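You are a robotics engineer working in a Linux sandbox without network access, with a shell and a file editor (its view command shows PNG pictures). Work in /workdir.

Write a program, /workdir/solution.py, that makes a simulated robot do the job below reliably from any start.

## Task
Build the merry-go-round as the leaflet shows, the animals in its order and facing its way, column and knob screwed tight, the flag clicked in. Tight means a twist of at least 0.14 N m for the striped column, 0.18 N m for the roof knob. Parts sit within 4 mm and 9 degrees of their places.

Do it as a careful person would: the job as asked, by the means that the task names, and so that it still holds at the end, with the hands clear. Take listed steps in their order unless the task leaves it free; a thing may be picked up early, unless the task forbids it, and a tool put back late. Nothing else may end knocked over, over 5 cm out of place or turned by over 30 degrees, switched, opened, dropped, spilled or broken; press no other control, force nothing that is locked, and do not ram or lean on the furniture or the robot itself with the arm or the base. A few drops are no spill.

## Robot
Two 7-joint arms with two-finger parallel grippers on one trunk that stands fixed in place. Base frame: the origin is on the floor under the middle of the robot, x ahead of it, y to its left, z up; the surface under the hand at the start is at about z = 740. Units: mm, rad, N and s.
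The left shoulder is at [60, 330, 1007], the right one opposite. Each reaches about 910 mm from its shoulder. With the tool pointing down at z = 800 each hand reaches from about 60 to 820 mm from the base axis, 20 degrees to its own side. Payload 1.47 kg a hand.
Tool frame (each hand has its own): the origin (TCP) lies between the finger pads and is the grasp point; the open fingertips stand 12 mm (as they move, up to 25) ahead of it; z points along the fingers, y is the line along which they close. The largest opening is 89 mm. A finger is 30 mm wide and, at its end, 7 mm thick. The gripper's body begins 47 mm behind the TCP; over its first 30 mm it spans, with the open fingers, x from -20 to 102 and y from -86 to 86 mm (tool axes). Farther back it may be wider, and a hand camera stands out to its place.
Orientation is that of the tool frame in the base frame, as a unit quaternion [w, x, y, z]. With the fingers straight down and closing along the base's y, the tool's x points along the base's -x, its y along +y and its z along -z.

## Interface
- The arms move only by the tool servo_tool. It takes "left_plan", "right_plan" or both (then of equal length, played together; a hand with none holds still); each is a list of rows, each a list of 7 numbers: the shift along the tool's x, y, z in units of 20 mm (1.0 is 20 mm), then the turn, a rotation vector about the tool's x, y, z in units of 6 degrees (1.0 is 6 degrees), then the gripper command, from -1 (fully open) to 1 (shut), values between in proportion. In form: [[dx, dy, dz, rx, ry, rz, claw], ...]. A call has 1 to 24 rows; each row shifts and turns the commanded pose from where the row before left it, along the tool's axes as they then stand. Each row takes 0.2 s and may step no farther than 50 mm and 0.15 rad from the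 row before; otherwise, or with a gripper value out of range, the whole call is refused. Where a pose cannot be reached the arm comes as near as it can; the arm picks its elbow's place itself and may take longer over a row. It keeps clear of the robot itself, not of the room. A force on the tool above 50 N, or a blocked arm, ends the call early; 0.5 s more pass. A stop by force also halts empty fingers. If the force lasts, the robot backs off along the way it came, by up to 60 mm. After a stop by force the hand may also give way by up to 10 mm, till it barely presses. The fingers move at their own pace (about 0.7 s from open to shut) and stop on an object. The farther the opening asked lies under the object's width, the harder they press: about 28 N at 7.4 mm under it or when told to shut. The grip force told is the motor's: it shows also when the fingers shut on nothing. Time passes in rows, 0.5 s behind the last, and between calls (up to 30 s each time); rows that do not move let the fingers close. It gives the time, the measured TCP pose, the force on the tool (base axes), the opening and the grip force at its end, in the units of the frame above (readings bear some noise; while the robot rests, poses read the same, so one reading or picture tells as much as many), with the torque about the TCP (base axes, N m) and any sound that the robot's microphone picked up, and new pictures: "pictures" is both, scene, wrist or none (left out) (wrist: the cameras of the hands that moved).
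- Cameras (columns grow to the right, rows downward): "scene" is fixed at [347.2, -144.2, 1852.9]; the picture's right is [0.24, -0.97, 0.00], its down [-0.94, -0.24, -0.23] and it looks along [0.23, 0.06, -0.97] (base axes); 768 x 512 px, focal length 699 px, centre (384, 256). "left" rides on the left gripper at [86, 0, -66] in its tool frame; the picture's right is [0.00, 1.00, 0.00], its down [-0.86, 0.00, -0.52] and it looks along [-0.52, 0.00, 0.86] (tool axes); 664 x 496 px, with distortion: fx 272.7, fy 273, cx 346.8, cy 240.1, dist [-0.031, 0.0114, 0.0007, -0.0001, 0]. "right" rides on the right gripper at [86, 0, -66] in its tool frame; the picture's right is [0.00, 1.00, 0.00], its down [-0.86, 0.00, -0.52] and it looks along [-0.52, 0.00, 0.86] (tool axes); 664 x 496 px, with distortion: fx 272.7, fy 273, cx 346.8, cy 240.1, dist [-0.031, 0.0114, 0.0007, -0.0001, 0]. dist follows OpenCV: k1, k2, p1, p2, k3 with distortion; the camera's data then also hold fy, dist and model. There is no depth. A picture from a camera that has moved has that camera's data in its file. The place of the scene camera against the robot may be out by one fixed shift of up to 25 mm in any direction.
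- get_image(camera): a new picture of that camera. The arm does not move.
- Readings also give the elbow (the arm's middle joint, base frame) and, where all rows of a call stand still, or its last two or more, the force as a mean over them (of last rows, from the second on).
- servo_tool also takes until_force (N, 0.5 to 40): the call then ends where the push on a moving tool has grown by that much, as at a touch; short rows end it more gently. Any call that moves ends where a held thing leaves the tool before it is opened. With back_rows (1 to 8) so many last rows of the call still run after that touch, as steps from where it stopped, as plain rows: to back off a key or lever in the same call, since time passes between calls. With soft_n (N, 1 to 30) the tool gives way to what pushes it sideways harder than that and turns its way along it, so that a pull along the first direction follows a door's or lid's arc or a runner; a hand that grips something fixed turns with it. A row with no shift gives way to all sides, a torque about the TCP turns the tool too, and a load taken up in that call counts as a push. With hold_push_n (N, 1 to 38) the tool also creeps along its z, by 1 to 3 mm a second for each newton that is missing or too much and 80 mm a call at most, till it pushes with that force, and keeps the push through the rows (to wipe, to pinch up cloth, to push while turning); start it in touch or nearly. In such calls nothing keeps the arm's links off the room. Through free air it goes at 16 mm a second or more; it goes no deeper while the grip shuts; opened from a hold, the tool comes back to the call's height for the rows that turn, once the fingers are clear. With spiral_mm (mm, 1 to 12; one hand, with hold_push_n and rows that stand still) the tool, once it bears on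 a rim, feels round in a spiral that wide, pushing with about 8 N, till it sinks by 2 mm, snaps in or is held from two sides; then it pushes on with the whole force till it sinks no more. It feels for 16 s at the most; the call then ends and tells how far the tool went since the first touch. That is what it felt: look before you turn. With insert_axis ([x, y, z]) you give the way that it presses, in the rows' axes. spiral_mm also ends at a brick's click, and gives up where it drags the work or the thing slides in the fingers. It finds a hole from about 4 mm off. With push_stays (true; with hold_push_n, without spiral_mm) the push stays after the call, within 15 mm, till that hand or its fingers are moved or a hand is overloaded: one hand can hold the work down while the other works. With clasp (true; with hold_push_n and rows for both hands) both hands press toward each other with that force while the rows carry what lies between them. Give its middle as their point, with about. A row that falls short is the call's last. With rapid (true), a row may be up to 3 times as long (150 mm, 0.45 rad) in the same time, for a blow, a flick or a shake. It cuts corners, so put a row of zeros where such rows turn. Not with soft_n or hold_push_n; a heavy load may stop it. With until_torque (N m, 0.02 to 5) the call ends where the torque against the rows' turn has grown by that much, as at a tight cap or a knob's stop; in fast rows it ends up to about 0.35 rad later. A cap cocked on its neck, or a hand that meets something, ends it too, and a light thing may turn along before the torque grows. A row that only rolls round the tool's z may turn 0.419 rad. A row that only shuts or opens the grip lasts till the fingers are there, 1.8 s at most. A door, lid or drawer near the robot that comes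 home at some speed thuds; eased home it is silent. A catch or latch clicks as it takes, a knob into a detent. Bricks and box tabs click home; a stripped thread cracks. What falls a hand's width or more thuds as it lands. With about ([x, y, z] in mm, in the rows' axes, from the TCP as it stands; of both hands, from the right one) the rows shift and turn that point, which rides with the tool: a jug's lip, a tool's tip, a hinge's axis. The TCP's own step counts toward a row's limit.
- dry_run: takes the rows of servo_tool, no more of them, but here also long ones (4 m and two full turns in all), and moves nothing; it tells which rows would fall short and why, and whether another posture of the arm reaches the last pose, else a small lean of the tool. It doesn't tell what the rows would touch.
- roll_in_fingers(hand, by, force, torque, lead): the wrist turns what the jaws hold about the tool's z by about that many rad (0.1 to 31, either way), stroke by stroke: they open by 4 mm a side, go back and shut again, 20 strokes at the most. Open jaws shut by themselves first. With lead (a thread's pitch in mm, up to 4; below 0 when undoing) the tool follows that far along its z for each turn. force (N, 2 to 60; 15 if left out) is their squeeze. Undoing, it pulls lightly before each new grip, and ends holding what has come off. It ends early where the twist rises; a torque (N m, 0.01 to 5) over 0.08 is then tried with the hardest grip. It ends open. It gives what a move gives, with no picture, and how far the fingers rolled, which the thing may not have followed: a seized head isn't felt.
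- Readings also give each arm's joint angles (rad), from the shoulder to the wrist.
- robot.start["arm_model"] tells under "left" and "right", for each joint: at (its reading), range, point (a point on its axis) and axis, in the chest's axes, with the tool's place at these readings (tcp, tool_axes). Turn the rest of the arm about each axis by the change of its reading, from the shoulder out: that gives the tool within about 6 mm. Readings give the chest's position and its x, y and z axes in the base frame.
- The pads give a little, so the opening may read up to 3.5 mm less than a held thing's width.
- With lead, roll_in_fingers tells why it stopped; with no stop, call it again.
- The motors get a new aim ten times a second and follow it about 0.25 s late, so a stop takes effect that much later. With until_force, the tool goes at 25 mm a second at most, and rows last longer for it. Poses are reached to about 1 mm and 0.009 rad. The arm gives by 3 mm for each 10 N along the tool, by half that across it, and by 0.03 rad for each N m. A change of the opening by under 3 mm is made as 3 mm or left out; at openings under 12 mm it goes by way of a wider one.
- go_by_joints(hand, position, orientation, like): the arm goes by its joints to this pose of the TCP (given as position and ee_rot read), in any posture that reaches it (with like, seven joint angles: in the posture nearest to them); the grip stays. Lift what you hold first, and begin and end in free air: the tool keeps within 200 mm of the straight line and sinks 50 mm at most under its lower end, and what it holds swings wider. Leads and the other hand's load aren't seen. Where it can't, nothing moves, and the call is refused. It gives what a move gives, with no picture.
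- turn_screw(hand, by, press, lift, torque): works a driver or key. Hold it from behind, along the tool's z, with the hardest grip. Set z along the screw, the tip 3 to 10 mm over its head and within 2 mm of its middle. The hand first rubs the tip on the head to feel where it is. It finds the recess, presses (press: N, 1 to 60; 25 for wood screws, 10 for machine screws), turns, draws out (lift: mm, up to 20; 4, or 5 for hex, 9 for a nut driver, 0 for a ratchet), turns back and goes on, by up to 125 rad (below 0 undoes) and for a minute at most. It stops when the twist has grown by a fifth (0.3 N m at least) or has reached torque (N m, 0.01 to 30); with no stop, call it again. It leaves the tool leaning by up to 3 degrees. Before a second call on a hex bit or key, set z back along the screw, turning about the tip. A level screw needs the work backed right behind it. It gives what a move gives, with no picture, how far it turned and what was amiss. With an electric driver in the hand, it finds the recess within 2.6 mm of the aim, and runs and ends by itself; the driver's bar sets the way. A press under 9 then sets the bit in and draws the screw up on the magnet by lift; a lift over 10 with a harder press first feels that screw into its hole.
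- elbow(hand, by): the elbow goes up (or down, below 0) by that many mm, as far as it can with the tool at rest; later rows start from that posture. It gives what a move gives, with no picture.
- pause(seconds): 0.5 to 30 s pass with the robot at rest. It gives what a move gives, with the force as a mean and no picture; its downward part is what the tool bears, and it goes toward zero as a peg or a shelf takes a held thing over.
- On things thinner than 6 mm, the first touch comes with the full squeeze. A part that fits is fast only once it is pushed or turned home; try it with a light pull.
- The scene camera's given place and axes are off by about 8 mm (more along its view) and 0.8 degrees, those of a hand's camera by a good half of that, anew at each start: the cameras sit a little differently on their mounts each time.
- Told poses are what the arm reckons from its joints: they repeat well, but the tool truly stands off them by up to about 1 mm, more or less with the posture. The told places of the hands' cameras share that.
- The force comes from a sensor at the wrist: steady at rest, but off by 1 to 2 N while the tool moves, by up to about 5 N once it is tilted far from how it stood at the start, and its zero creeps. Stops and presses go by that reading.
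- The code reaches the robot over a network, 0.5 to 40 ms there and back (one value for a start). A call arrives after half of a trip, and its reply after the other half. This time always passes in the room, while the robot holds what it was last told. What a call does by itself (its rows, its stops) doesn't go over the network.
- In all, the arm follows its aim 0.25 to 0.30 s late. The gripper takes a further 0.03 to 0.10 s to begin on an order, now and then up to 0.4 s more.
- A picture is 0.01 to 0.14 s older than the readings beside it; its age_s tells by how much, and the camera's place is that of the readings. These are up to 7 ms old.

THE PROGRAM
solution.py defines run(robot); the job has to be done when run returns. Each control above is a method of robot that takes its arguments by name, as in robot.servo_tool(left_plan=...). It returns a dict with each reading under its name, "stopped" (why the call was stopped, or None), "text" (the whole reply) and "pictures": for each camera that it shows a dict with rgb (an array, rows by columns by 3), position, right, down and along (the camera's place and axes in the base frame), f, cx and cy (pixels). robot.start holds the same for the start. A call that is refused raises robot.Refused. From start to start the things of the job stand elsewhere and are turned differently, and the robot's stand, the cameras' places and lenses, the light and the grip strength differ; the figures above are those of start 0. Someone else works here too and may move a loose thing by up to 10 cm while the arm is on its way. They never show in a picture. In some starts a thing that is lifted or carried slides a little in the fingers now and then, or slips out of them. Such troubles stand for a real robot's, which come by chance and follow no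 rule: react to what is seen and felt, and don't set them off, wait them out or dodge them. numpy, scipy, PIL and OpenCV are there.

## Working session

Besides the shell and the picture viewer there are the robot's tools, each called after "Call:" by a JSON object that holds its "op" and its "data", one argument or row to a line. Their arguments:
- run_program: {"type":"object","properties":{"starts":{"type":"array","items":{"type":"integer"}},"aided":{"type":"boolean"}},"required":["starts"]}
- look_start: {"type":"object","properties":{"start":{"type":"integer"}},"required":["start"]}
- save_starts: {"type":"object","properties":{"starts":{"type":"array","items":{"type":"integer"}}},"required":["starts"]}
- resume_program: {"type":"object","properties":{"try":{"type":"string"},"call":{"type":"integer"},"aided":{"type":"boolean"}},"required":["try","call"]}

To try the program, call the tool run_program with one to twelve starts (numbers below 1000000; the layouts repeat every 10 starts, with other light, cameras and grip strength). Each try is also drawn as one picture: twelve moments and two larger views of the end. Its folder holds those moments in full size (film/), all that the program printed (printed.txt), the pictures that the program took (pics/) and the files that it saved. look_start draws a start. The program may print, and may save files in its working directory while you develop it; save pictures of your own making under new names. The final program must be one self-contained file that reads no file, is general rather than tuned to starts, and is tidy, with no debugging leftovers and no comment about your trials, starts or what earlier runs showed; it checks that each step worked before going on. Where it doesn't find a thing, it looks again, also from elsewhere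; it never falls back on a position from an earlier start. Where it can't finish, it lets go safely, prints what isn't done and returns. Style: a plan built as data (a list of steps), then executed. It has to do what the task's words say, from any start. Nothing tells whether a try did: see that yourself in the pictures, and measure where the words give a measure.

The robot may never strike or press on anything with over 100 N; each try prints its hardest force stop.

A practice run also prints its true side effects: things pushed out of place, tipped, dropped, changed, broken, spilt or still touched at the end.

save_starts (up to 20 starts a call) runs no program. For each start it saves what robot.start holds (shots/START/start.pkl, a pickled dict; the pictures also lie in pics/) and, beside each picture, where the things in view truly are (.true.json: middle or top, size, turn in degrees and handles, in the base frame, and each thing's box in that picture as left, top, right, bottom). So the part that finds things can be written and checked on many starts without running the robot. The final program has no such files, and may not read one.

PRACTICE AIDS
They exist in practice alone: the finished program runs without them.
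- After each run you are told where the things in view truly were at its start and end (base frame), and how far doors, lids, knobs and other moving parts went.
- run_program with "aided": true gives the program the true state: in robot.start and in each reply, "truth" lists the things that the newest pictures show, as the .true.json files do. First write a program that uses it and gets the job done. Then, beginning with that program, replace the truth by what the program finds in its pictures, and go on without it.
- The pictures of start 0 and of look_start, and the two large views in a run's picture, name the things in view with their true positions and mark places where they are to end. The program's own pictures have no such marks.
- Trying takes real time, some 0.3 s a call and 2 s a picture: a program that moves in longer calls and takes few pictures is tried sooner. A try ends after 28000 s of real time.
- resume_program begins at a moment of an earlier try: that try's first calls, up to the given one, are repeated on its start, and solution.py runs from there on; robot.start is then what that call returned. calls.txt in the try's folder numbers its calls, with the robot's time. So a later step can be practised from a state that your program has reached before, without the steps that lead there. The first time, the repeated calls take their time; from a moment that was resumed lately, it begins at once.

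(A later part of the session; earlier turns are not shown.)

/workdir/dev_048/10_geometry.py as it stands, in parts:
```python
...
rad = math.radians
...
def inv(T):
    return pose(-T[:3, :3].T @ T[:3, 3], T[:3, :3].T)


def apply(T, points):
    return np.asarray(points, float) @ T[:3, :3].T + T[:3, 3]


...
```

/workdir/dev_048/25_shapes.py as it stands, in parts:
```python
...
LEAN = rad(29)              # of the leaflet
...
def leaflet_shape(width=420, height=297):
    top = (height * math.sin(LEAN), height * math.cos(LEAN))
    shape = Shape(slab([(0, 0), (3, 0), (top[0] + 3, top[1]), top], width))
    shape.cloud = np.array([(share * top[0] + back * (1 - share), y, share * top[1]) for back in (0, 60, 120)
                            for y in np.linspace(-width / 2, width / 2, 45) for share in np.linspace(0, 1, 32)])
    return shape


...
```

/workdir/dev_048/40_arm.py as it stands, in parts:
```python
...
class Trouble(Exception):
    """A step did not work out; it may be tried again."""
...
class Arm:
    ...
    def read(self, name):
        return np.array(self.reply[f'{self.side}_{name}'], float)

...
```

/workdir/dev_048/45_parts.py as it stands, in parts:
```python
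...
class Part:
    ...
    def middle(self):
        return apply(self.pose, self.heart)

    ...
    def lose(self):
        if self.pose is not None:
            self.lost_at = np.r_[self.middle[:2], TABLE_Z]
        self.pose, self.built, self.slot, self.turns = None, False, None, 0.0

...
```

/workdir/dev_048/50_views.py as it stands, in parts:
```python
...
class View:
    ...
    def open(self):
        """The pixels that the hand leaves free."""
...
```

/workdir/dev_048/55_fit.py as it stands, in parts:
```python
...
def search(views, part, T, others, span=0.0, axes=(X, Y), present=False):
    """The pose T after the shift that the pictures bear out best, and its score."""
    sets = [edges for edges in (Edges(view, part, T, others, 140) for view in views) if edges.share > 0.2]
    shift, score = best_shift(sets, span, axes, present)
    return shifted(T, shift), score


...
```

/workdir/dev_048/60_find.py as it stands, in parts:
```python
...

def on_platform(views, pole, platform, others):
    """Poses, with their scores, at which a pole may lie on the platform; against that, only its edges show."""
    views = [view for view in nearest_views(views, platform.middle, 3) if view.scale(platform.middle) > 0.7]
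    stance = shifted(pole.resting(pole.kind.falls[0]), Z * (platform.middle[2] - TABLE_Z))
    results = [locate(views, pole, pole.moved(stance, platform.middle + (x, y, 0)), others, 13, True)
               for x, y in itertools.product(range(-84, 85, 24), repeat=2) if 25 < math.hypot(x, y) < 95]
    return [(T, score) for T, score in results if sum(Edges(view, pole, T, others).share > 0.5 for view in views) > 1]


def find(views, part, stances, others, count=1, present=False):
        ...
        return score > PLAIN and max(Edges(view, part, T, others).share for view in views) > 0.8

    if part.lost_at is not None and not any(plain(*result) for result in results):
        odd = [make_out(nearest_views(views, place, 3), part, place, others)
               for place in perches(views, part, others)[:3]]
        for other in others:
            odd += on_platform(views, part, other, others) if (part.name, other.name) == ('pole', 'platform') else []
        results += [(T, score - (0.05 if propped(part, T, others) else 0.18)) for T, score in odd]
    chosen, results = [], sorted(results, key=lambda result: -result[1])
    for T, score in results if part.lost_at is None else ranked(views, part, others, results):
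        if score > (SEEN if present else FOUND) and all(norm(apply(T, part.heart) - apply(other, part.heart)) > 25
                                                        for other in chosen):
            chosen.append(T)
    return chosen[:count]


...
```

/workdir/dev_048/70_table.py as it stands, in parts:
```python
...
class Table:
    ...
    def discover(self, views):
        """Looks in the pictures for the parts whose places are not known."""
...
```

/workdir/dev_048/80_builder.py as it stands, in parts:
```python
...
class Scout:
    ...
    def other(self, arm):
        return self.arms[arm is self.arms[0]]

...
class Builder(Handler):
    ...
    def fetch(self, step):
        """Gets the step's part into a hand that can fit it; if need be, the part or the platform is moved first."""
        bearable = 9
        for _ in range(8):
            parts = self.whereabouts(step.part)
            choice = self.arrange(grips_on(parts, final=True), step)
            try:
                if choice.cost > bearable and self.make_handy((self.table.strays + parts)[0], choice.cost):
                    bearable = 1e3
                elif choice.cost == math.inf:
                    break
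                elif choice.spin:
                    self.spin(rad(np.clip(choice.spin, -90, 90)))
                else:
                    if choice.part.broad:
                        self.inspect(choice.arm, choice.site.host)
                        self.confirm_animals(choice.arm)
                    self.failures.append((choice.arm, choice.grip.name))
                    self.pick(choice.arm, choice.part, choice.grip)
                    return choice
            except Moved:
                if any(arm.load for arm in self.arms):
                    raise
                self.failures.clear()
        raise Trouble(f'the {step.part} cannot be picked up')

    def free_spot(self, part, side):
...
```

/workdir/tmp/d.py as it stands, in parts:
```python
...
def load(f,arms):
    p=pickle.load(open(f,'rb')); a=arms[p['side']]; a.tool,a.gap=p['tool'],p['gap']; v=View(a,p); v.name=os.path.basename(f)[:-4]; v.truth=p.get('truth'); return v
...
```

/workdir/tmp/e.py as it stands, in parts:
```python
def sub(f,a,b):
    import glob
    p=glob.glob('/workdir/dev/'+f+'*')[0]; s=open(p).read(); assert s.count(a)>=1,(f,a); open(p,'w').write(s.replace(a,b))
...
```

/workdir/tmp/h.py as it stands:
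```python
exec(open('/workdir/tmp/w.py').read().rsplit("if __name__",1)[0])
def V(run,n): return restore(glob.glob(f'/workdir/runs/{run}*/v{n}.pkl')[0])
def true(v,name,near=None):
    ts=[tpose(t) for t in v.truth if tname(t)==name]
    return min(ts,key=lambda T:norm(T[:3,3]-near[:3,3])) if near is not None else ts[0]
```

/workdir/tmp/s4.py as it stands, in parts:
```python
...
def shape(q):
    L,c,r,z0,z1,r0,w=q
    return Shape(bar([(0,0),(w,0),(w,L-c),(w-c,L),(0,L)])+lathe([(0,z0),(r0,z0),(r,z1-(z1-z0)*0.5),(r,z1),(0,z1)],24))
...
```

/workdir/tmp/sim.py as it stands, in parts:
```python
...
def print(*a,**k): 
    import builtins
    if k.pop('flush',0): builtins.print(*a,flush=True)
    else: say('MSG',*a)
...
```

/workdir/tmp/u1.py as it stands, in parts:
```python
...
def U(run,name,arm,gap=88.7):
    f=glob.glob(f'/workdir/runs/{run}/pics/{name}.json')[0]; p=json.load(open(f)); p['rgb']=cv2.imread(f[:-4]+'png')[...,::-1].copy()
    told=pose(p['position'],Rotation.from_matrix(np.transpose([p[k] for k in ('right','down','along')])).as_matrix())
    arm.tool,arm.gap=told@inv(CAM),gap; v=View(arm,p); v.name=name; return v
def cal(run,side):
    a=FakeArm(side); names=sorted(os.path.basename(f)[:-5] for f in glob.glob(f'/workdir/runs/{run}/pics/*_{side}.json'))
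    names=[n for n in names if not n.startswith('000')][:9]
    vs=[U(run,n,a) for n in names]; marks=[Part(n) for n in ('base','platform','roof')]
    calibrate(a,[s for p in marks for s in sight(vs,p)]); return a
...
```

Call:
{"op": "run_program", "data": {
  "starts": [150,151,152,153,154,155,156,157,158,159]
}}

```text
start 150: the program ran to its end; ended at 1231 s after 651 calls; force stops 0; side effects: merry knob is still touched; picture: runs/048_start150/film.png
truly, at the start (base frame, mm): merry-go-round base middle [553.0, -40.0, 783.0], turned -96.0 degrees; bearing ring middle [435.0, -475.0, 744.0], turned 82.0 degrees; round platform middle [399.0, 209.0, 756.0], turned -96.0 degrees; square pole middle [723.0, 213.0, 805.0], turned -89.0 degrees; wooden pony middle [611.0, 254.0, 773.0], turned -140.0 degrees; square pole middle [723.0, 158.0, 805.0], turned -89.0 degrees; wooden elephant middle [816.0, 430.0, 770.0], turned -61.0 degrees; square pole middle [724.0, 103.0, 805.0], turned -89.0 degrees; wooden rabbit middle [768.0, 279.0, 774.0], turned 164.0 degrees; square pole middle [724.0, 48.0, 805.0], turned -89.0 degrees; wooden lion middle [438.0, 352.0, 768.0], turned -11.0 degrees; striped roof middle [441.0, -286.0, 763.0], turned 84.0 degrees; crown ring middle [626.0, -467.0, 744.0], turned 79.0 degrees; striped column middle [681.0, -269.0, 756.0], turned 53.0 degrees; roof knob middle [753.0, -132.0, 753.0], turned -80.0 degrees; peg flag middle [625.0, 109.0, 745.0], turned -18.0 degrees
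truly, at the end (base frame, mm): merry-go-round base middle [553.0, -39.0, 783.0], turned -108.0 degrees; round platform middle [552.0, -39.0, 796.0], turned 59.0 degrees; wooden pony middle [496.0, -5.0, 842.0], turned -120.0 degrees; square pole middle [518.0, -96.0, 840.0], turned 59.0 degrees; wooden elephant middle [522.0, -98.0, 839.0], turned -31.0 degrees; wooden rabbit middle [609.0, -73.0, 843.0], turned 59.0 degrees; square pole middle [496.0, -5.0, 840.0], turned 59.0 degrees; striped roof middle [553.0, -39.0, 928.0], turned 103.0 degrees; crown ring middle [553.0, -39.0, 955.0], turned 146.0 degrees; striped column middle [553.0, -39.0, 891.0], turned 107.0 degrees; roof knob middle [116.0, -256.0, 753.0], turned 35.0 degrees; peg flag middle [625.0, 109.0, 745.0], turned -18.0 degrees
Dropped: the knob slipped out of the fingers
Trouble: the knob cannot be picked up
Trouble: the knob cannot be picked up
Trouble: the knob cannot be picked up
Trouble: the knob cannot be picked up
Trouble: the knob cannot be picked up
Trouble: the knob cannot be picked up
not done: knob, flag

start 151: the program ran to its end; ended at 1566 s after 729 calls; force stops 0; side effects: none; picture: runs/048_start151/film.png
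truly, at the start (base frame, mm): merry-go-round base middle [612.0, -51.0, 783.0], turned -90.0 degrees; bearing ring middle [731.0, -269.0, 744.0], turned -15.0 degrees; round platform middle [522.0, 197.0, 756.0], turned -34.0 degrees; square pole middle [762.0, 308.0, 805.0], turned -92.0 degrees; wooden pony middle [584.0, 383.0, 773.0], turned -177.0 degrees; square pole middle [760.0, 253.0, 805.0], turned -92.0 degrees; wooden elephant middle [461.0, 434.0, 770.0], turned -97.0 degrees; square pole middle [758.0, 198.0, 805.0], turned -92.0 degrees; wooden rabbit middle [689.0, 448.0, 774.0], turned 65.0 degrees; square pole middle [756.0, 143.0, 805.0], turned -92.0 degrees; wooden lion middle [471.0, 517.0, 768.0], turned 12.0 degrees; striped roof middle [575.0, -270.0, 763.0], turned -90.0 degrees; crown ring middle [493.0, -465.0, 744.0], turned -113.0 degrees; striped column middle [829.0, -334.0, 756.0], turned -112.0 degrees; roof knob middle [345.0, -158.0, 753.0], turned -177.0 degrees; peg flag middle [446.0, -97.0, 745.0], turned -78.0 degrees
truly, at the end (base frame, mm): merry-go-round base middle [611.0, -51.0, 783.0], turned -94.0 degrees; round platform middle [610.0, -51.0, 796.0], turned -83.0 degrees; square pole middle [618.0, -116.0, 840.0], turned -83.0 degrees; wooden rabbit middle [545.0, -59.0, 843.0], turned -84.0 degrees; square pole middle [545.0, -59.0, 840.0], turned -84.0 degrees; wooden lion middle [619.0, -117.0, 837.0], turned 8.0 degrees; striped roof middle [610.0, -51.0, 928.0], turned -32.0 degrees; crown ring middle [611.0, -51.0, 955.0], turned -44.0 degrees; striped column middle [611.0, -51.0, 891.0], turned -83.0 degrees; roof knob middle [611.0, -51.0, 971.0], turned 149.0 degrees; peg flag middle [604.0, -40.0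, 1004.0], turned 120.0 degrees
Trouble: the fingers did not get hold of the platform
the merry-go-round is built

start 152: the program ran to its end; ended at 1354 s after 660 calls; force stops 0; side effects: none; picture: runs/048_start152/film.png
truly, at the start (base frame, mm): merry-go-round base middle [590.0, -30.0, 783.0], turned -90.0 degrees; bearing ring middle [397.0, -479.0, 744.0], turned -77.0 degrees; round platform middle [441.0, 199.0, 756.0], turned 76.0 degrees; square pole middle [737.0, 344.0, 805.0], turned -86.0 degrees; wooden pony middle [339.0, 419.0, 773.0], turned 170.0 degrees; square pole middle [741.0, 290.0, 805.0], turned -86.0 degrees; wooden elephant middle [455.0, 372.0, 770.0], turned -151.0 degrees; square pole middle [745.0, 235.0, 805.0], turned -86.0 degrees; wooden rabbit middle [624.0, 416.0, 774.0], turned -179.0 degrees; square pole middle [748.0, 180.0, 805.0], turned -86.0 degrees; wooden lion middle [642.0, 118.0, 768.0], turned -161.0 degrees; striped roof middle [455.0, -274.0, 763.0], turned -113.0 degrees; crown ring middle [496.0, -504.0, 744.0], turned -100.0 degrees; striped column middle [720.0, -510.0, 756.0], turned 16.0 degrees; roof knob middle [758.0, -280.0, 753.0], turned 30.0 degrees; peg flag middle [610.0, -253.0, 745.0], turned -82.0 degrees
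truly, at the end (base frame, mm): merry-go-round base middle [588.0, -29.0, 783.0], turned -96.0 degrees; round platform middle [588.0, -29.0, 796.0], turned 86.0 degrees; square pole middle [583.0, -94.0, 840.0], turned 86.0 degrees; wooden pony middle [523.0, -24.0, 842.0], turned -94.0 degrees; square pole middle [593.0, 37.0, 840.0], turned -94.0 degrees; wooden elephant middle [587.0, -94.0, 839.0], turned -4.0 degrees; wooden rabbit middle [654.0, -34.0, 843.0], turned 86.0 degrees; square pole middle [654.0, -34.0, 840.0], turned 86.0 degrees; wooden lion middle [592.0, 37.0, 837.0], turned 176.0 degrees; striped roof middle [588.0, -29.0, 928.0], turned -90.0 degrees; crown ring middle [588.0, -29.0, 955.0], turned -34.0 degrees; striped column middle [588.0, -29.0, 891.0], turned -64.0 degrees; roof knob middle [588.0, -29.0, 972.0], turned 79.0 degrees; peg flag middle [600.0, -24.0, 1004.0], turned 23.0 degrees
the merry-go-round is built

start 153: the program ran to its end; ended at 1369 s after 663 calls; force stops 0; side effects: none; picture: runs/048_start153/film.png
truly, at the start (base frame, mm): merry-go-round base middle [588.0, -67.0, 783.0], turned -87.0 degrees; bearing ring middle [631.0, -487.0, 744.0], turned 123.0 degrees; round platform middle [558.0, 169.0, 756.0], turned 88.0 degrees; square pole middle [735.0, 260.0, 805.0], turned -90.0 degrees; wooden pony middle [368.0, 246.0, 773.0], turned -116.0 degrees; square pole middle [735.0, 205.0, 805.0], turned -90.0 degrees; wooden elephant middle [333.0, 335.0, 770.0], turned -3.0 degrees; square pole middle [735.0, 150.0, 805.0], turned -90.0 degrees; wooden rabbit middle [797.0, 339.0, 774.0], turned -94.0 degrees; square pole middle [735.0, 95.0, 805.0], turned -90.0 degrees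; wooden lion middle [603.0, 361.0, 768.0], turned -39.0 degrees; striped roof middle [596.0, -323.0, 763.0], turned -87.0 degrees; crown ring middle [589.0, -580.0, 744.0], turned 97.0 degrees; striped column middle [442.0, -221.0, 756.0], turned -83.0 degrees; roof knob middle [759.0, -222.0, 753.0], turned 41.0 degrees; peg flag middle [433.0, -76.0, 745.0], turned -55.0 degrees
truly, at the end (base frame, mm): merry-go-round base middle [587.0, -66.0, 783.0], turned -89.0 degrees; round platform middle [587.0, -66.0, 796.0], turned 159.0 degrees; wooden pony middle [564.0, -128.0, 842.0], turned -21.0 degrees; square pole middle [564.0, -128.0, 840.0], turned 159.0 degrees; wooden elephant middle [651.0, -85.0, 839.0], turned 71.0 degrees; wooden lion middle [525.0, -44.0, 837.0], turned -112.0 degrees; striped roof middle [587.0, -67.0, 928.0], turned -89.0 degrees; crown ring middle [588.0, -67.0, 955.0], turned 161.0 degrees; striped column middle [587.0, -66.0, 891.0], turned 106.0 degrees; roof knob middle [587.0, -66.0, 972.0], turned 38.0 degrees; peg flag middle [598.0, -74.0, 1004.0], turned -37.0 degrees
the merry-go-round is built

start 154: the program ran to its end; ended at 1423 s after 683 calls; force stops 0; side effects: none; picture: runs/048_start154/film.png
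truly, at the start (base frame, mm): merry-go-round base middle [554.0, -33.0, 783.0], turned -85.0 degrees; bearing ring middle [523.0, -451.0, 744.0], turned 54.0 degrees; round platform middle [579.0, 196.0, 756.0], turned 2.0 degrees; square pole middle [741.0, 353.0, 805.0], turned -95.0 degrees; wooden pony middle [474.0, 394.0, 773.0], turned -57.0 degrees; square pole middle [736.0, 299.0, 805.0], turned -95.0 degrees; wooden elephant middle [403.0, 268.0, 770.0], turned 116.0 degrees; square pole middle [732.0, 244.0, 805.0], turned -95.0 degrees; wooden rabbit middle [380.0, 416.0, 774.0], turned -67.0 degrees; square pole middle [727.0, 189.0, 805.0], turned -95.0 degrees; wooden lion middle [623.0, 472.0, 768.0], turned -136.0 degrees; striped roof middle [516.0, -269.0, 763.0], turned -85.0 degrees; crown ring middle [644.0, -510.0, 744.0], turned -20.0 degrees; striped column middle [695.0, -129.0, 756.0], turned -89.0 degrees; roof knob middle [712.0, -341.0, 753.0], turned -92.0 degrees; peg flag middle [742.0, -212.0, 745.0], turned 108.0 degrees
truly, at the end (base frame, mm): merry-go-round base middle [554.0, -32.0, 783.0], turned -88.0 degrees; round platform middle [554.0, -32.0, 796.0], turned -23.0 degrees; square pole middle [529.0, -92.0, 840.0], turned -113.0 degrees; wooden pony middle [494.0, -6.0, 842.0], turned -113.0 degrees; square pole middle [494.0, -6.0, 840.0], turned -113.0 degrees; wooden elephant middle [533.0, -94.0, 839.0], turned -23.0 degrees; wooden rabbit middle [615.0, -58.0, 843.0], turned 67.0 degrees; square pole middle [580.0, 29.0, 840.0], turned -113.0 degrees; wooden lion middle [579.0, 30.0, 837.0], turned 157.0 degrees; striped roof middle [554.0, -31.0, 928.0], turned -67.0 degrees; crown ring middle [554.0, -31.0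, 955.0], turned 23.0 degrees; striped column middle [554.0, -32.0, 891.0], turned 114.0 degrees; roof knob middle [554.0, -32.0, 971.0], turned -38.0 degrees; peg flag middle [542.0, -37.0, 1004.0], turned -157.0 degrees
Dropped: the pole slipped out of the fingers
Dropped: the lion slipped out of the fingers
the merry-go-round is built

start 155: the program ran to its end; ended at 1305 s after 651 calls; force stops 0; side effects: none; picture: runs/048_start155/film.png
truly, at the start (base frame, mm): merry-go-round base middle [590.0, -30.0, 783.0], turned -90.0 degrees; bearing ring middle [354.0, -335.0, 744.0], turned -97.0 degrees; round platform middle [570.0, 187.0, 756.0], turned -3.0 degrees; square pole middle [752.0, 299.0, 805.0], turned -92.0 degrees; wooden pony middle [378.0, 306.0, 773.0], turned -96.0 degrees; square pole middle [750.0, 244.0, 805.0], turned -92.0 degrees; wooden elephant middle [572.0, 476.0, 770.0], turned 58.0 degrees; square pole middle [749.0, 189.0, 805.0], turned -92.0 degrees; wooden rabbit middle [580.0, 374.0, 774.0], turned 179.0 degrees; square pole middle [747.0, 134.0, 805.0], turned -92.0 degrees; wooden lion middle [717.0, 412.0, 768.0], turned 101.0 degrees; striped roof middle [599.0, -286.0, 763.0], turned -100.0 degrees; crown ring middle [429.0, -85.0, 744.0], turned 70.0 degrees; striped column middle [411.0, -396.0, 756.0], turned 120.0 degrees; roof knob middle [728.0, -430.0, 753.0], turned 78.0 degrees; peg flag middle [771.0, -238.0, 745.0], turned 157.0 degrees
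truly, at the end (base frame, mm): merry-go-round base middle [590.0, -29.0, 783.0], turned -94.0 degrees; round platform middle [590.0, -29.0, 796.0], turned -22.0 degrees; wooden pony middle [529.0, -5.0, 842.0], turned -112.0 degrees; square pole middle [614.0, 32.0, 840.0], turned -112.0 degrees; wooden elephant middle [570.0, -92.0, 839.0], turned -22.0 degrees; wooden rabbit middle [652.0, -54.0, 843.0], turned 68.0 degrees; square pole middle [566.0, -90.0, 840.0], turned -22.0 degrees; wooden lion middle [614.0, 33.0, 837.0], turned 158.0 degrees; striped roof middle [590.0, -30.0, 928.0], turned -84.0 degrees; crown ring middle [590.0, -30.0, 955.0], turned 8.0 degrees; striped column middle [590.0, -29.0, 891.0], turned 116.0 degrees; roof knob middle [590.0, -29.0, 971.0], turned 103.0 degrees; peg flag middle [602.0, -24.0, 1004.0], turned 22.0 degrees
the merry-go-round is built

start 156: the program ran to its end; ended at 1317 s after 630 calls; force stops 0; side effects: none; picture: runs/048_start156/film.png
truly, at the start (base frame, mm): merry-go-round base middle [517.0, -13.0, 783.0], turned 0.0 degrees; bearing ring middle [800.0, -312.0, 744.0], turned -166.0 degrees; round platform middle [419.0, 234.0, 756.0], turned 68.0 degrees; square pole middle [736.0, 231.0, 805.0], turned -87.0 degrees; wooden pony middle [480.0, 455.0, 773.0], turned 100.0 degrees; square pole middle [740.0, 176.0, 805.0], turned -87.0 degrees; wooden elephant middle [560.0, 418.0, 770.0], turned -122.0 degrees; square pole middle [743.0, 121.0, 805.0], turned -87.0 degrees; wooden rabbit middle [665.0, 144.0, 774.0], turned 108.0 degrees; square pole middle [746.0, 66.0, 805.0], turned -87.0 degrees; wooden lion middle [716.0, 326.0, 768.0], turned -29.0 degrees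; striped roof middle [550.0, -263.0, 763.0], turned -110.0 degrees; crown ring middle [380.0, -336.0, 744.0], turned 64.0 degrees; striped column middle [827.0, -462.0, 756.0], turned 10.0 degrees; roof knob middle [713.0, -238.0, 753.0], turned 169.0 degrees; peg flag middle [744.0, -133.0, 745.0], turned -40.0 degrees
truly, at the end (base frame, mm): merry-go-round base middle [518.0, -14.0, 783.0], turned -4.0 degrees; round platform middle [518.0, -14.0, 796.0], turned 25.0 degrees; square pole middle [578.0, 14.0, 840.0], turned -155.0 degrees; wooden pony middle [546.0, -74.0, 842.0], turned 25.0 degrees; square pole middle [458.0, -42.0, 840.0], turned 24.0 degrees; wooden elephant middle [576.0, 17.0, 839.0], turned 115.0 degrees; square pole middle [490.0, 46.0, 840.0], turned -65.0 degrees; wooden rabbit middle [491.0, 46.0, 843.0], turned -156.0 degrees; square pole middle [546.0, -74.0, 840.0], turned 25.0 degrees; wooden lion middle [459.0, -43.0, 837.0], turned -66.0 degrees; striped roof middle [518.0, -14.0, 928.0], turned -93.0 degrees; crown ring middle [518.0, -14.0, 955.0], turned 46.0 degrees; striped column middle [518.0, -14.0, 891.0], turned 124.0 degrees; roof knob middle [518.0, -14.0, 972.0], turned 176.0 degrees; peg flag middle [530.0, -9.0, 1004.0], turned 21.0 degrees
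the merry-go-round is built

start 157: the program ran to its end; ended at 1480 s after 737 calls; force stops 0; side effects: none; picture: runs/048_start157/film.png
truly, at the start (base frame, mm): merry-go-round base middle [623.0, -166.0, 783.0], turned -98.0 degrees; bearing ring middle [714.0, -581.0, 744.0], turned 17.0 degrees; round platform middle [482.0, 76.0, 756.0], turned 171.0 degrees; square pole middle [746.0, 219.0, 805.0], turned -98.0 degrees; wooden pony middle [824.0, 214.0, 773.0], turned 69.0 degrees; square pole middle [738.0, 164.0, 805.0], turned -98.0 degrees; wooden elephant middle [637.0, 323.0, 770.0], turned -20.0 degrees; square pole middle [731.0, 110.0, 805.0], turned -98.0 degrees; wooden rabbit middle [486.0, 386.0, 774.0], turned -135.0 degrees; square pole middle [723.0, 55.0, 805.0], turned -98.0 degrees; wooden lion middle [405.0, 242.0, 768.0], turned -119.0 degrees; striped roof middle [424.0, -479.0, 763.0], turned 169.0 degrees; crown ring middle [830.0, -412.0, 744.0], turned -84.0 degrees; striped column middle [638.0, -449.0, 756.0], turned -94.0 degrees; roof knob middle [401.0, -231.0, 753.0], turned 14.0 degrees; peg flag middle [673.0, 160.0, 745.0], turned 123.0 degrees
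truly, at the end (base frame, mm): merry-go-round base middle [623.0, -166.0, 783.0], turned -102.0 degrees; round platform middle [622.0, -167.0, 796.0], turned 134.0 degrees; square pole middle [668.0, -215.0, 840.0], turned 133.0 degrees; wooden pony middle [576.0, -119.0, 842.0], turned -136.0 degrees; square pole middle [575.0, -212.0, 840.0], turned -136.0 degrees; wooden elephant middle [577.0, -215.0, 839.0], turned -46.0 degrees; wooden rabbit middle [667.0, -215.0, 843.0], turned 43.0 degrees; striped roof middle [623.0, -167.0, 928.0], turned 167.0 degrees; crown ring middle [622.0, -166.0, 955.0], turned -57.0 degrees; striped column middle [623.0, -166.0, 891.0], turned -84.0 degrees; roof knob middle [623.0, -166.0, 971.0], turned 13.0 degrees; peg flag middle [632.0, -158.0, 1004.0], turned 42.0 degrees
Dropped: the crown ring slipped out of the fingers
the merry-go-round is built

start 158: the program ran to its end; ended at 1365 s after 654 calls; force stops 0; side effects: none; picture: runs/048_start158/film.png
truly, at the start (base frame, mm): merry-go-round base middle [580.0, -52.0, 783.0], turned 93.0 degrees; bearing ring middle [755.0, -482.0, 744.0], turned 51.0 degrees; round platform middle [599.0, 216.0, 756.0], turned -83.0 degrees; square pole middle [753.0, 359.0, 805.0], turned -92.0 degrees; wooden pony middle [517.0, 407.0, 773.0], turned 148.0 degrees; square pole middle [751.0, 304.0, 805.0], turned -92.0 degrees; wooden elephant middle [359.0, 178.0, 770.0], turned 129.0 degrees; square pole middle [749.0, 249.0, 805.0], turned -92.0 degrees; wooden rabbit middle [604.0, 418.0, 774.0], turned -123.0 degrees; square pole middle [747.0, 194.0, 805.0], turned -92.0 degrees; wooden lion middle [774.0, 472.0, 768.0], turned 111.0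 degrees; striped roof middle [555.0, -290.0, 763.0], turned -91.0 degrees; crown ring middle [573.0, -452.0, 744.0], turned 40.0 degrees; striped column middle [394.0, -428.0, 756.0], turned 4.0 degrees; roof knob middle [747.0, -206.0, 753.0], turned -67.0 degrees; peg flag middle [728.0, -66.0, 745.0], turned 162.0 degrees
truly, at the end (base frame, mm): merry-go-round base middle [580.0, -52.0, 783.0], turned 90.0 degrees; round platform middle [580.0, -52.0, 796.0], turned -145.0 degrees; square pole middle [526.0, -90.0, 840.0], turned -145.0 degrees; wooden pony middle [618.0, -105.0, 842.0], turned 35.0 degrees; square pole middle [618.0, -106.0, 840.0], turned 125.0 degrees; wooden elephant middle [631.0, -11.0, 839.0], turned 124.0 degrees; wooden rabbit middle [543.0, 2.0, 843.0], turned -145.0 degrees; square pole middle [542.0, 2.0, 840.0], turned -145.0 degrees; wooden lion middle [526.0, -91.0, 837.0], turned -53.0 degrees; striped roof middle [580.0, -53.0, 928.0], turned -91.0 degrees; crown ring middle [580.0, -53.0, 955.0], turned 28.0 degrees; striped column middle [580.0, -52.0, 891.0], turned 121.0 degrees; roof knob middle [580.0, -52.0, 971.0], turned -94.0 degrees; peg flag middle [591.0, -46.0, 1004.0], turned 28.0 degrees
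the merry-go-round is built

start 159: the program ran to its end; ended at 1455 s after 727 calls; force stops 0; side effects: none; picture: runs/048_start159/film.png
truly, at the start (base frame, mm): merry-go-round base middle [530.0, 76.0, 783.0], turned -71.0 degrees; bearing ring middle [748.0, -104.0, 744.0], turned 43.0 degrees; round platform middle [448.0, 370.0, 756.0], turned -98.0 degrees; square pole middle [765.0, 415.0, 805.0], turned -91.0 degrees; wooden pony middle [816.0, 547.0, 773.0], turned -159.0 degrees; square pole middle [764.0, 360.0, 805.0], turned -91.0 degrees; wooden elephant middle [667.0, 456.0, 770.0], turned 7.0 degrees; square pole middle [763.0, 305.0, 805.0], turned -91.0 degrees; wooden rabbit middle [514.0, 581.0, 774.0], turned 19.0 degrees; square pole middle [762.0, 250.0, 805.0], turned -91.0 degrees; wooden lion middle [398.0, 548.0, 768.0], turned 61.0 degrees; striped roof middle [539.0, -305.0, 763.0], turned -78.0 degrees; crown ring middle [742.0, -423.0, 744.0], turned -91.0 degrees; striped column middle [730.0, 70.0, 756.0], turned -110.0 degrees; roof knob middle [531.0, -114.0, 753.0], turned -163.0 degrees; peg flag middle [650.0, 321.0, 745.0], turned 158.0 degrees
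truly, at the end (base frame, mm): merry-go-round base middle [531.0, 76.0, 783.0], turned -85.0 degrees; round platform middle [531.0, 77.0, 796.0], turned -160.0 degrees; wooden pony middle [592.0, 100.0, 842.0], turned 111.0 degrees; square pole middle [554.0, 15.0, 840.0], turned -70.0 degrees; wooden rabbit middle [469.0, 55.0, 843.0], turned -70.0 degrees; square pole middle [469.0, 54.0, 840.0], turned -70.0 degrees; wooden lion middle [555.0, 15.0, 837.0], turned 20.0 degrees; striped roof middle [530.0, 76.0, 928.0], turned -62.0 degrees; crown ring middle [530.0, 76.0, 955.0], turned -165.0 degrees; striped column middle [531.0, 76.0, 891.0], turned -132.0 degrees; roof knob middle [531.0, 76.0, 971.0], turned -157.0 degrees; peg flag middle [520.0, 84.0, 1004.0], turned 143.0 degrees
Dropped: the crown ring slipped out of the fingers
the merry-go-round is built
```

```bash
cd /workdir; ls runs/048_start150/pics | tail -30 | tr '\n' ' '; tail -75 runs/048_start150/calls.txt | cut -c1-150 | head -50
```

```text
626_right.json 626_right.png 633_right.json 633_right.png 636_right.json 636_right.png 641_right.json 641_right.png 644_right.json 644_right.png 647_right.json 647_right.png 650_right.json 650_right.png 653_right.json 653_right.png 665_left.json 665_left.png 668_left.json 668_left.png 671_left.json 671_left.png 677_left.json 677_left.png 680_left.json 680_left.png 689_right.json 689_right.png 699_right.json 699_right.png 577 1085.4 s dry_run
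578 1090.7 s servo_tool
579 1094.3 s servo_tool
580 1096.3 s elbow
581 1097.1 s servo_tool
582 1098.2 s servo_tool
583 1098.3 s get_image
584 1098.4 s dry_run
585 1103.4 s servo_tool
586 1103.4 s get_image
587 1103.7 s dry_run
588 1108.0 s servo_tool
589 1109.3 s elbow
590 1110.1 s servo_tool
591 1110.1 s get_image
592 1110.2 s dry_run
593 1113.6 s servo_tool
594 1113.6 s get_image
595 1113.7 s dry_run
596 1116.5 s servo_tool
597 1116.5 s get_image
598 1116.7 s dry_run
599 1120.0 s servo_tool
600 1120.0 s get_image
601 1120.1 s dry_run
602 1123.3 s servo_tool
603 1123.3 s get_image
604 1132.5 s dry_run
605 1137.7 s servo_tool
606 1139.3 s elbow
607 1140.0 s servo_tool
608 1141.4 s servo_tool
609 1141.5 s dry_run
610 1146.9 s servo_tool
611 1148.0 s servo_tool
612 1149.5 s elbow
613 1150.2 s servo_tool
614 1150.2 s get_image
615 1150.3 s dry_run
616 1153.0 s servo_tool
617 1153.1 s get_image
618 1153.2 s dry_run
619 1156.0 s servo_tool
620 1156.0 s get_image
621 1156.1 s dry_run
622 1158.7 s servo_tool
623 1159.7 s elbow
624 1160.7 s elbow
625 1161.5 s servo_tool
626 1161.5 s get_image
```

View /workdir/runs/048_start150/film.png

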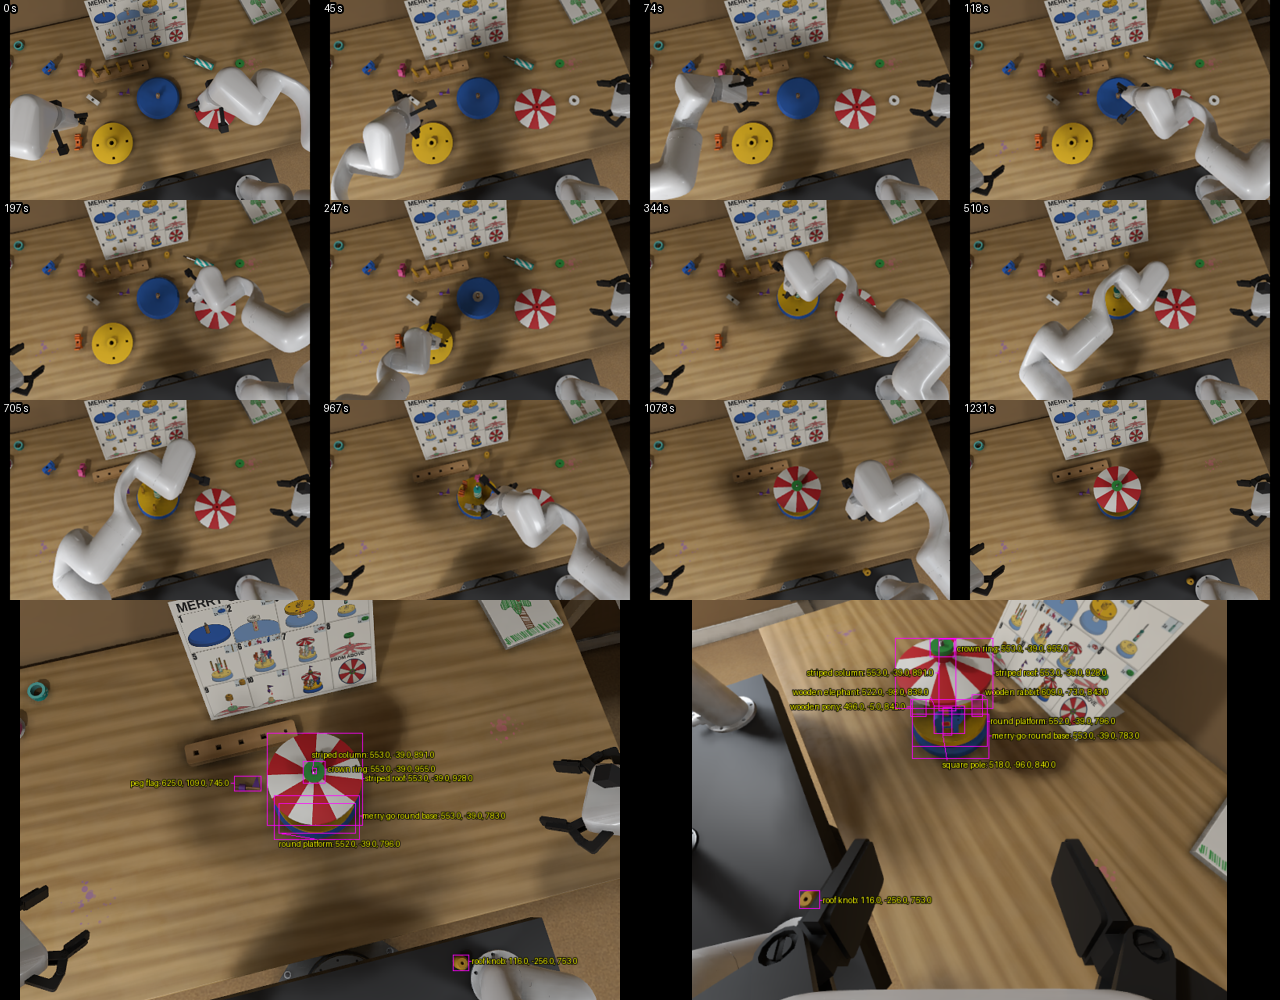

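```bash
cd /workdir && cat tmp/u1.py | head -30; python3 - <<'E'
import glob,cv2,numpy as np,os,json
fs=sorted(glob.glob('runs/048_start150/pics/*.png'))[-28:]
print([os.path.basename(f) for f in fs])
ims=[]
for f in fs[0:12]+fs[-4:]:
    im=cv2.resize(cv2.imread(f),(400,299)); cv2.putText(im,os.path.basename(f),(3,14),0,.5,(0,255,255)); ims.append(im)
cv2.imwrite('tmp/a.png',np.vstack([np.hstack(ims[k:k+4]) for k in range(0,16,4)]))
E
```

```text
# pictures of an unaided run as Views
exec(open('/workdir/tmp/h.py').read())
import json
_v,_=V('045_start124',675); CAM=inv(_v.tool)@_v.told
def U(run,name,arm,gap=88.7):
    f=glob.glob(f'/workdir/runs/{run}/pics/{name}.json')[0]; p=json.load(open(f)); p['rgb']=cv2.imread(f[:-4]+'png')[...,::-1].copy()
    told=pose(p['position'],Rotation.from_matrix(np.transpose([p[k] for k in ('right','down','along')])).as_matrix())
    arm.tool,arm.gap=told@inv(CAM),gap; v=View(arm,p); v.name=name; return v
def cal(run,side):
    a=FakeArm(side); names=sorted(os.path.basename(f)[:-5] for f in glob.glob(f'/workdir/runs/{run}/pics/*_{side}.json'))
    names=[n for n in names if not n.startswith('000')][:9]
    vs=[U(run,n,a) for n in names]; marks=[Part(n) for n in ('base','platform','roof')]
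    calibrate(a,[s for p in marks for s in sight(vs,p)]); return a
if __name__=='__main__':
    a=cal('046_start132','right'); print(a.mount[:3,3]); pickle.dump((a.mount,a.gain),open('/workdir/tmp/m132.pkl','wb'))
    ims=[]
    for n in ('499_right','504_right','508_right'):
        v=U('046_start132',n,a,20); p=Part('lion'); g=[g for g in p.kind.grips if g.name==(20,180,36,0,0)][0]
        a.load,a.grip,a.hold=p,g,inv(g.tool); tab=Table(['base']); print(n,v.tool[:3,2].round(2),(v.tool@a.hold)[:3,2].round(2))
        ims.append(overlay(v,[(p,v.tool@a.hold)],400)); print(tab.track_load(v)); ims.append(overlay(v,[(p,v.tool@a.hold)],400))
    tile(ims[::2]+ims[1::2],3)
['563_left.png', '567_right.png', '568_left.png', '577_right.png', '582_right.png', '585_right.png', '590_right.png', '594_right.png', '597_right.png', '605_right.png', '610_right.png', '612_right.png', '617_right.png', '626_right.png', '633_right.png', '636_right.png', '641_right.png', '644_right.png', '647_right.png', '650_right.png', '653_right.png', '665_left.png', '668_left.png', '671_left.png', '677_left.png', '680_left.png', '689_right.png', '699_right.png']
```

View /workdir/tmp/a.png

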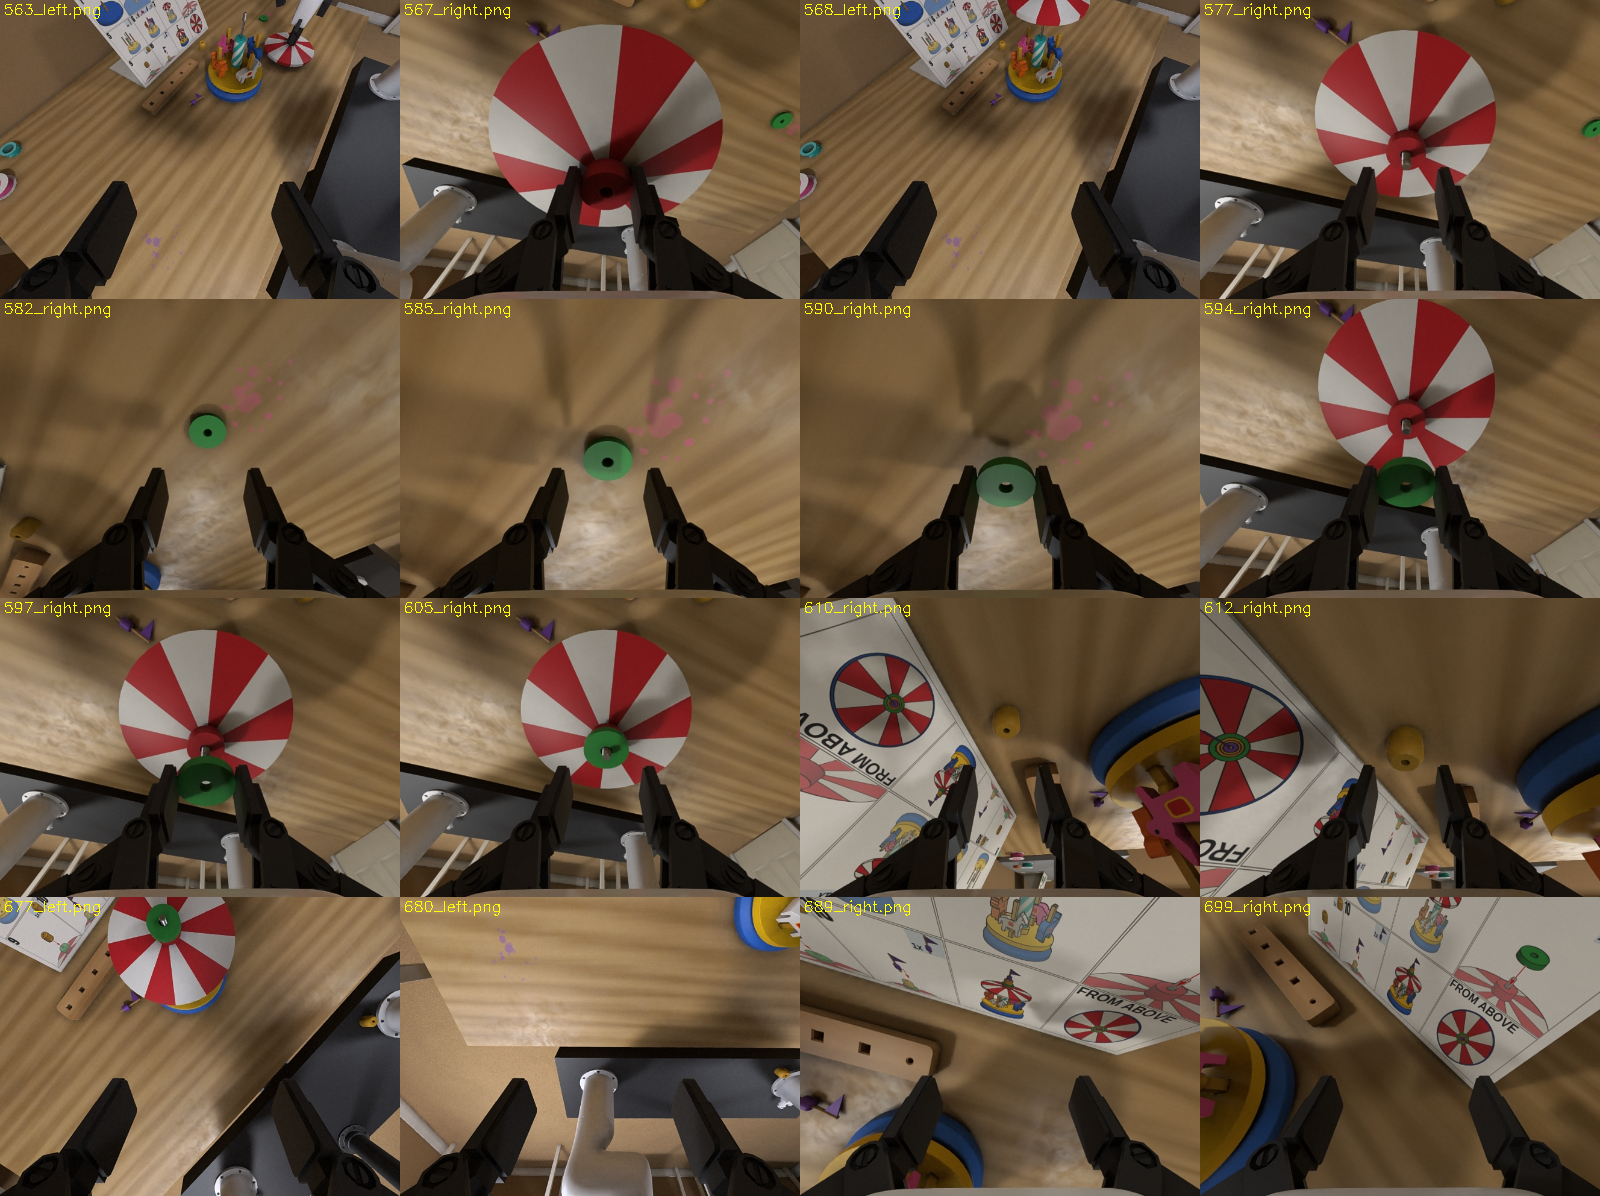

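```bash
cd /workdir && export OMP_NUM_THREADS=1; grep -n -A8 "leaflet" dev/25_shapes.py | head -30; cat > tmp/u2.py <<'E'
exec(open('/workdir/tmp/u1.py').read().rsplit("if __name__",1)[0])
run='048_start150'; A={s:cal(run,s) for s in ('left','right')}
_,tab=V('044_start110',635)
for p,v in zip(tab.parts,pickle.load(open('/workdir/runs/044_start110/state13.pkl','rb'))['parts']): p.pose,p.built,p.slot=v
k=tab['knob']; k.lose(); L=cKDTree(apply(tab['leaflet'].pose,tab['leaflet'].shape.cloud))
for ns in (['626_right','633_right','636_right'],['641_right','644_right','647_right','650_right','653_right'],['665_left','668_left','671_left','677_left','680_left'],['689_right','699_right']):
    vs=[U(run,n,A[n[4:]],0 if 'right' in n else 88.7) for n in ns]; k.pose=None; tab.discover(vs)
    print(ns,k.pose is not None and (k.middle.round(),search(vs,k,k.pose,tab.parts)[1],L.query(k.middle)[0]))
E
python3 tmp/u2.py; sed -n 555,578p runs/048_start150/calls.txt; python3 -c "
import json
for n in ('612','617'): print(json.load(open(f'runs/048_start150/pics/{n}_right.json'))['position'])"
```

```text
25:LEAN = rad(29)              # of the leaflet
26-POLE = (bar([(0, 0), (5, 0), (5, 112.1), (3.5, 113.6), (0, 113.6)])
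27-        + lathe([(0, 34.2), (7.5, 34.2), (8.8, 37), (8.8, 41), (0, 41)], 24))
28-
29-
30-def ring_shape(outer, bore):
31-    return Shape(lathe([(bore, 0), (outer, 0), (outer, 7.3), (bore, 7.3), (bore, 0)]))
32-
33-
--
54:def leaflet_shape(width=420, height=297):
55-    top = (height * math.sin(LEAN), height * math.cos(LEAN))
56-    shape = Shape(slab([(0, 0), (3, 0), (top[0] + 3, top[1]), top], width))
57-    shape.cloud = np.array([(share * top[0] + back * (1 - share), y, share * top[1]) for back in (0, 60, 120)
58-                            for y in np.linspace(-width / 2, width / 2, 45) for share in np.linspace(0, 1, 32)])
59-    return shape
60-
61-
62-SHAPES = {
--
76:    'leaflet': leaflet_shape(),
77-    **{name: animal_shape(outline) for name, outline in OUTLINES.items()},
78-}
79-
80-
['626_right', '633_right', '636_right'] False
['641_right', '644_right', '647_right', '650_right', '653_right'] False
['665_left', '668_left', '671_left', '677_left', '680_left'] (array([826., -94., 764.]), 0.7197227814952666, 9.248375462218311)
['689_right', '699_right'] (array([827., -87., 767.]), 0.8073564178174145, 9.82856277440976)
555 1047.5 s servo_tool
556 1047.5 s get_image
557 1050.3 s servo_tool
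558 1050.5 s dry_run
559 1055.0 s servo_tool
560 1056.2 s servo_tool
561 1056.2 s get_image
562 1059.3 s servo_tool
563 1059.3 s get_image
564 1061.8 s servo_tool
565 1062.8 s servo_tool
566 1063.8 s servo_tool
567 1065.7 s servo_tool
568 1065.7 s get_image
569 1067.7 s dry_run
570 1073.1 s servo_tool
571 1077.9 s servo_tool
572 1078.0 s dry_run
573 1083.2 s servo_tool
574 1084.4 s elbow
575 1085.1 s servo_tool
576 1085.1 s get_image
577 1085.4 s dry_run
578 1090.7 s servo_tool
[720.5, -226.9, 841.0]
[717.2, -218.7, 838.5]
```

```bash
cd /workdir && export OMP_NUM_THREADS=1; python3 - <<'E'
import sys; sys.path.insert(0,'/workdir/tmp')
from e import *
sub('60','''def on_platform(views''','''def printed(point, others):
    """Whether the point is on or behind the leaflet's face, so that what shows there is one of its drawings."""
    spots = [apply(inv(other.pose), point) for other in others if other.name == 'leaflet' and other.pose is not None]
    return any(x > z * math.tan(LEAN) - 5 and abs(y) < LEAFLET_WIDTH / 2 for x, y, z in spots)


def on_platform(views''')
sub('60',"""    chosen, results = [], sorted(results, key=lambda result: -result[1])
""","""    results = [(T, score) for T, score in results if not printed(apply(T, part.heart), others)]
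    chosen, results = [], sorted(results, key=lambda result: -result[1])
""")
sub('60',"""    spots = [apply(inv(other.pose), point) for other in others if other.name == 'leaflet' and other.pose is not None]
    return any(x > z * math.tan(LEAN) - 5 and abs(y) < LEAFLET_WIDTH / 2 for x, y, z in spots)""","""    places = [apply(inv(other.pose), point) for other in others if other.name == 'leaflet' and other.pose is not None]
    return any(x > z * math.tan(LEAN) - 5 and abs(y) < SHEET[0] / 2 for x, y, z in places)""")
sub('25',"LEAN = rad(29)              # of the leaflet","SHEET, LEAN = (420, 297), rad(29)   # of the leaflet")
sub('25',"def leaflet_shape(width=420, height=297):","def leaflet_shape(width, height):")
sub('25',"leaflet_shape(),","leaflet_shape(*SHEET),")
sub('80',"""                self.failures.clear()
        raise Trouble(f'the {step.part} cannot be picked up')""","""                self.failures.clear()
        parts[0].lose()
        raise Trouble(f'the {step.part} cannot be picked up')""")
E
sed -n 18,28p dev/25_shapes.py; python3 tmp/u2.py; python3 - <<'E'
import glob,cv2,numpy as np,os,json
fs=sorted(glob.glob('runs/048_start151/pics/*.png'))[27:39]
ims=[]
for f in fs:
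    im=cv2.resize(cv2.imread(f),(400,299)); cv2.putText(im,os.path.basename(f),(3,14),0,.5,(0,255,255)); ims.append(im)
cv2.imwrite('tmp/a.png',np.vstack([np.hstack(ims[k:k+4]) for k in range(0,12,4)]))
E
```

```text
             (-17.6, 37.2), (-22.7, 36.2), (-27.3, 41.1), (-26.7, 49.5), (-29.7, 52.4), (-33.6, 51.4), (-34.4, 46.1),
             (-33.2, 40.2), (-25.9, 31.6), (-26.5, 25.3), (-24.9, 19.4)],
}

HOLE_RADIUS = 66.0          # of the ring of square holes in the platform
POLE_FOOT = 2.5             # how high over the platform's underside a pole stands
POLE_PITCH = 55.0           # of the poles in their holder
SHEET, LEAN = (420, 297), rad(29)   # of the leaflet
POLE = (bar([(0, 0), (5, 0), (5, 112.1), (3.5, 113.6), (0, 113.6)])
        + lathe([(0, 34.2), (7.5, 34.2), (8.8, 37), (8.8, 41), (0, 41)], 24))

['626_right', '633_right', '636_right'] False
['641_right', '644_right', '647_right', '650_right', '653_right'] False
['665_left', '668_left', '671_left', '677_left', '680_left'] False
['689_right', '699_right'] False
```

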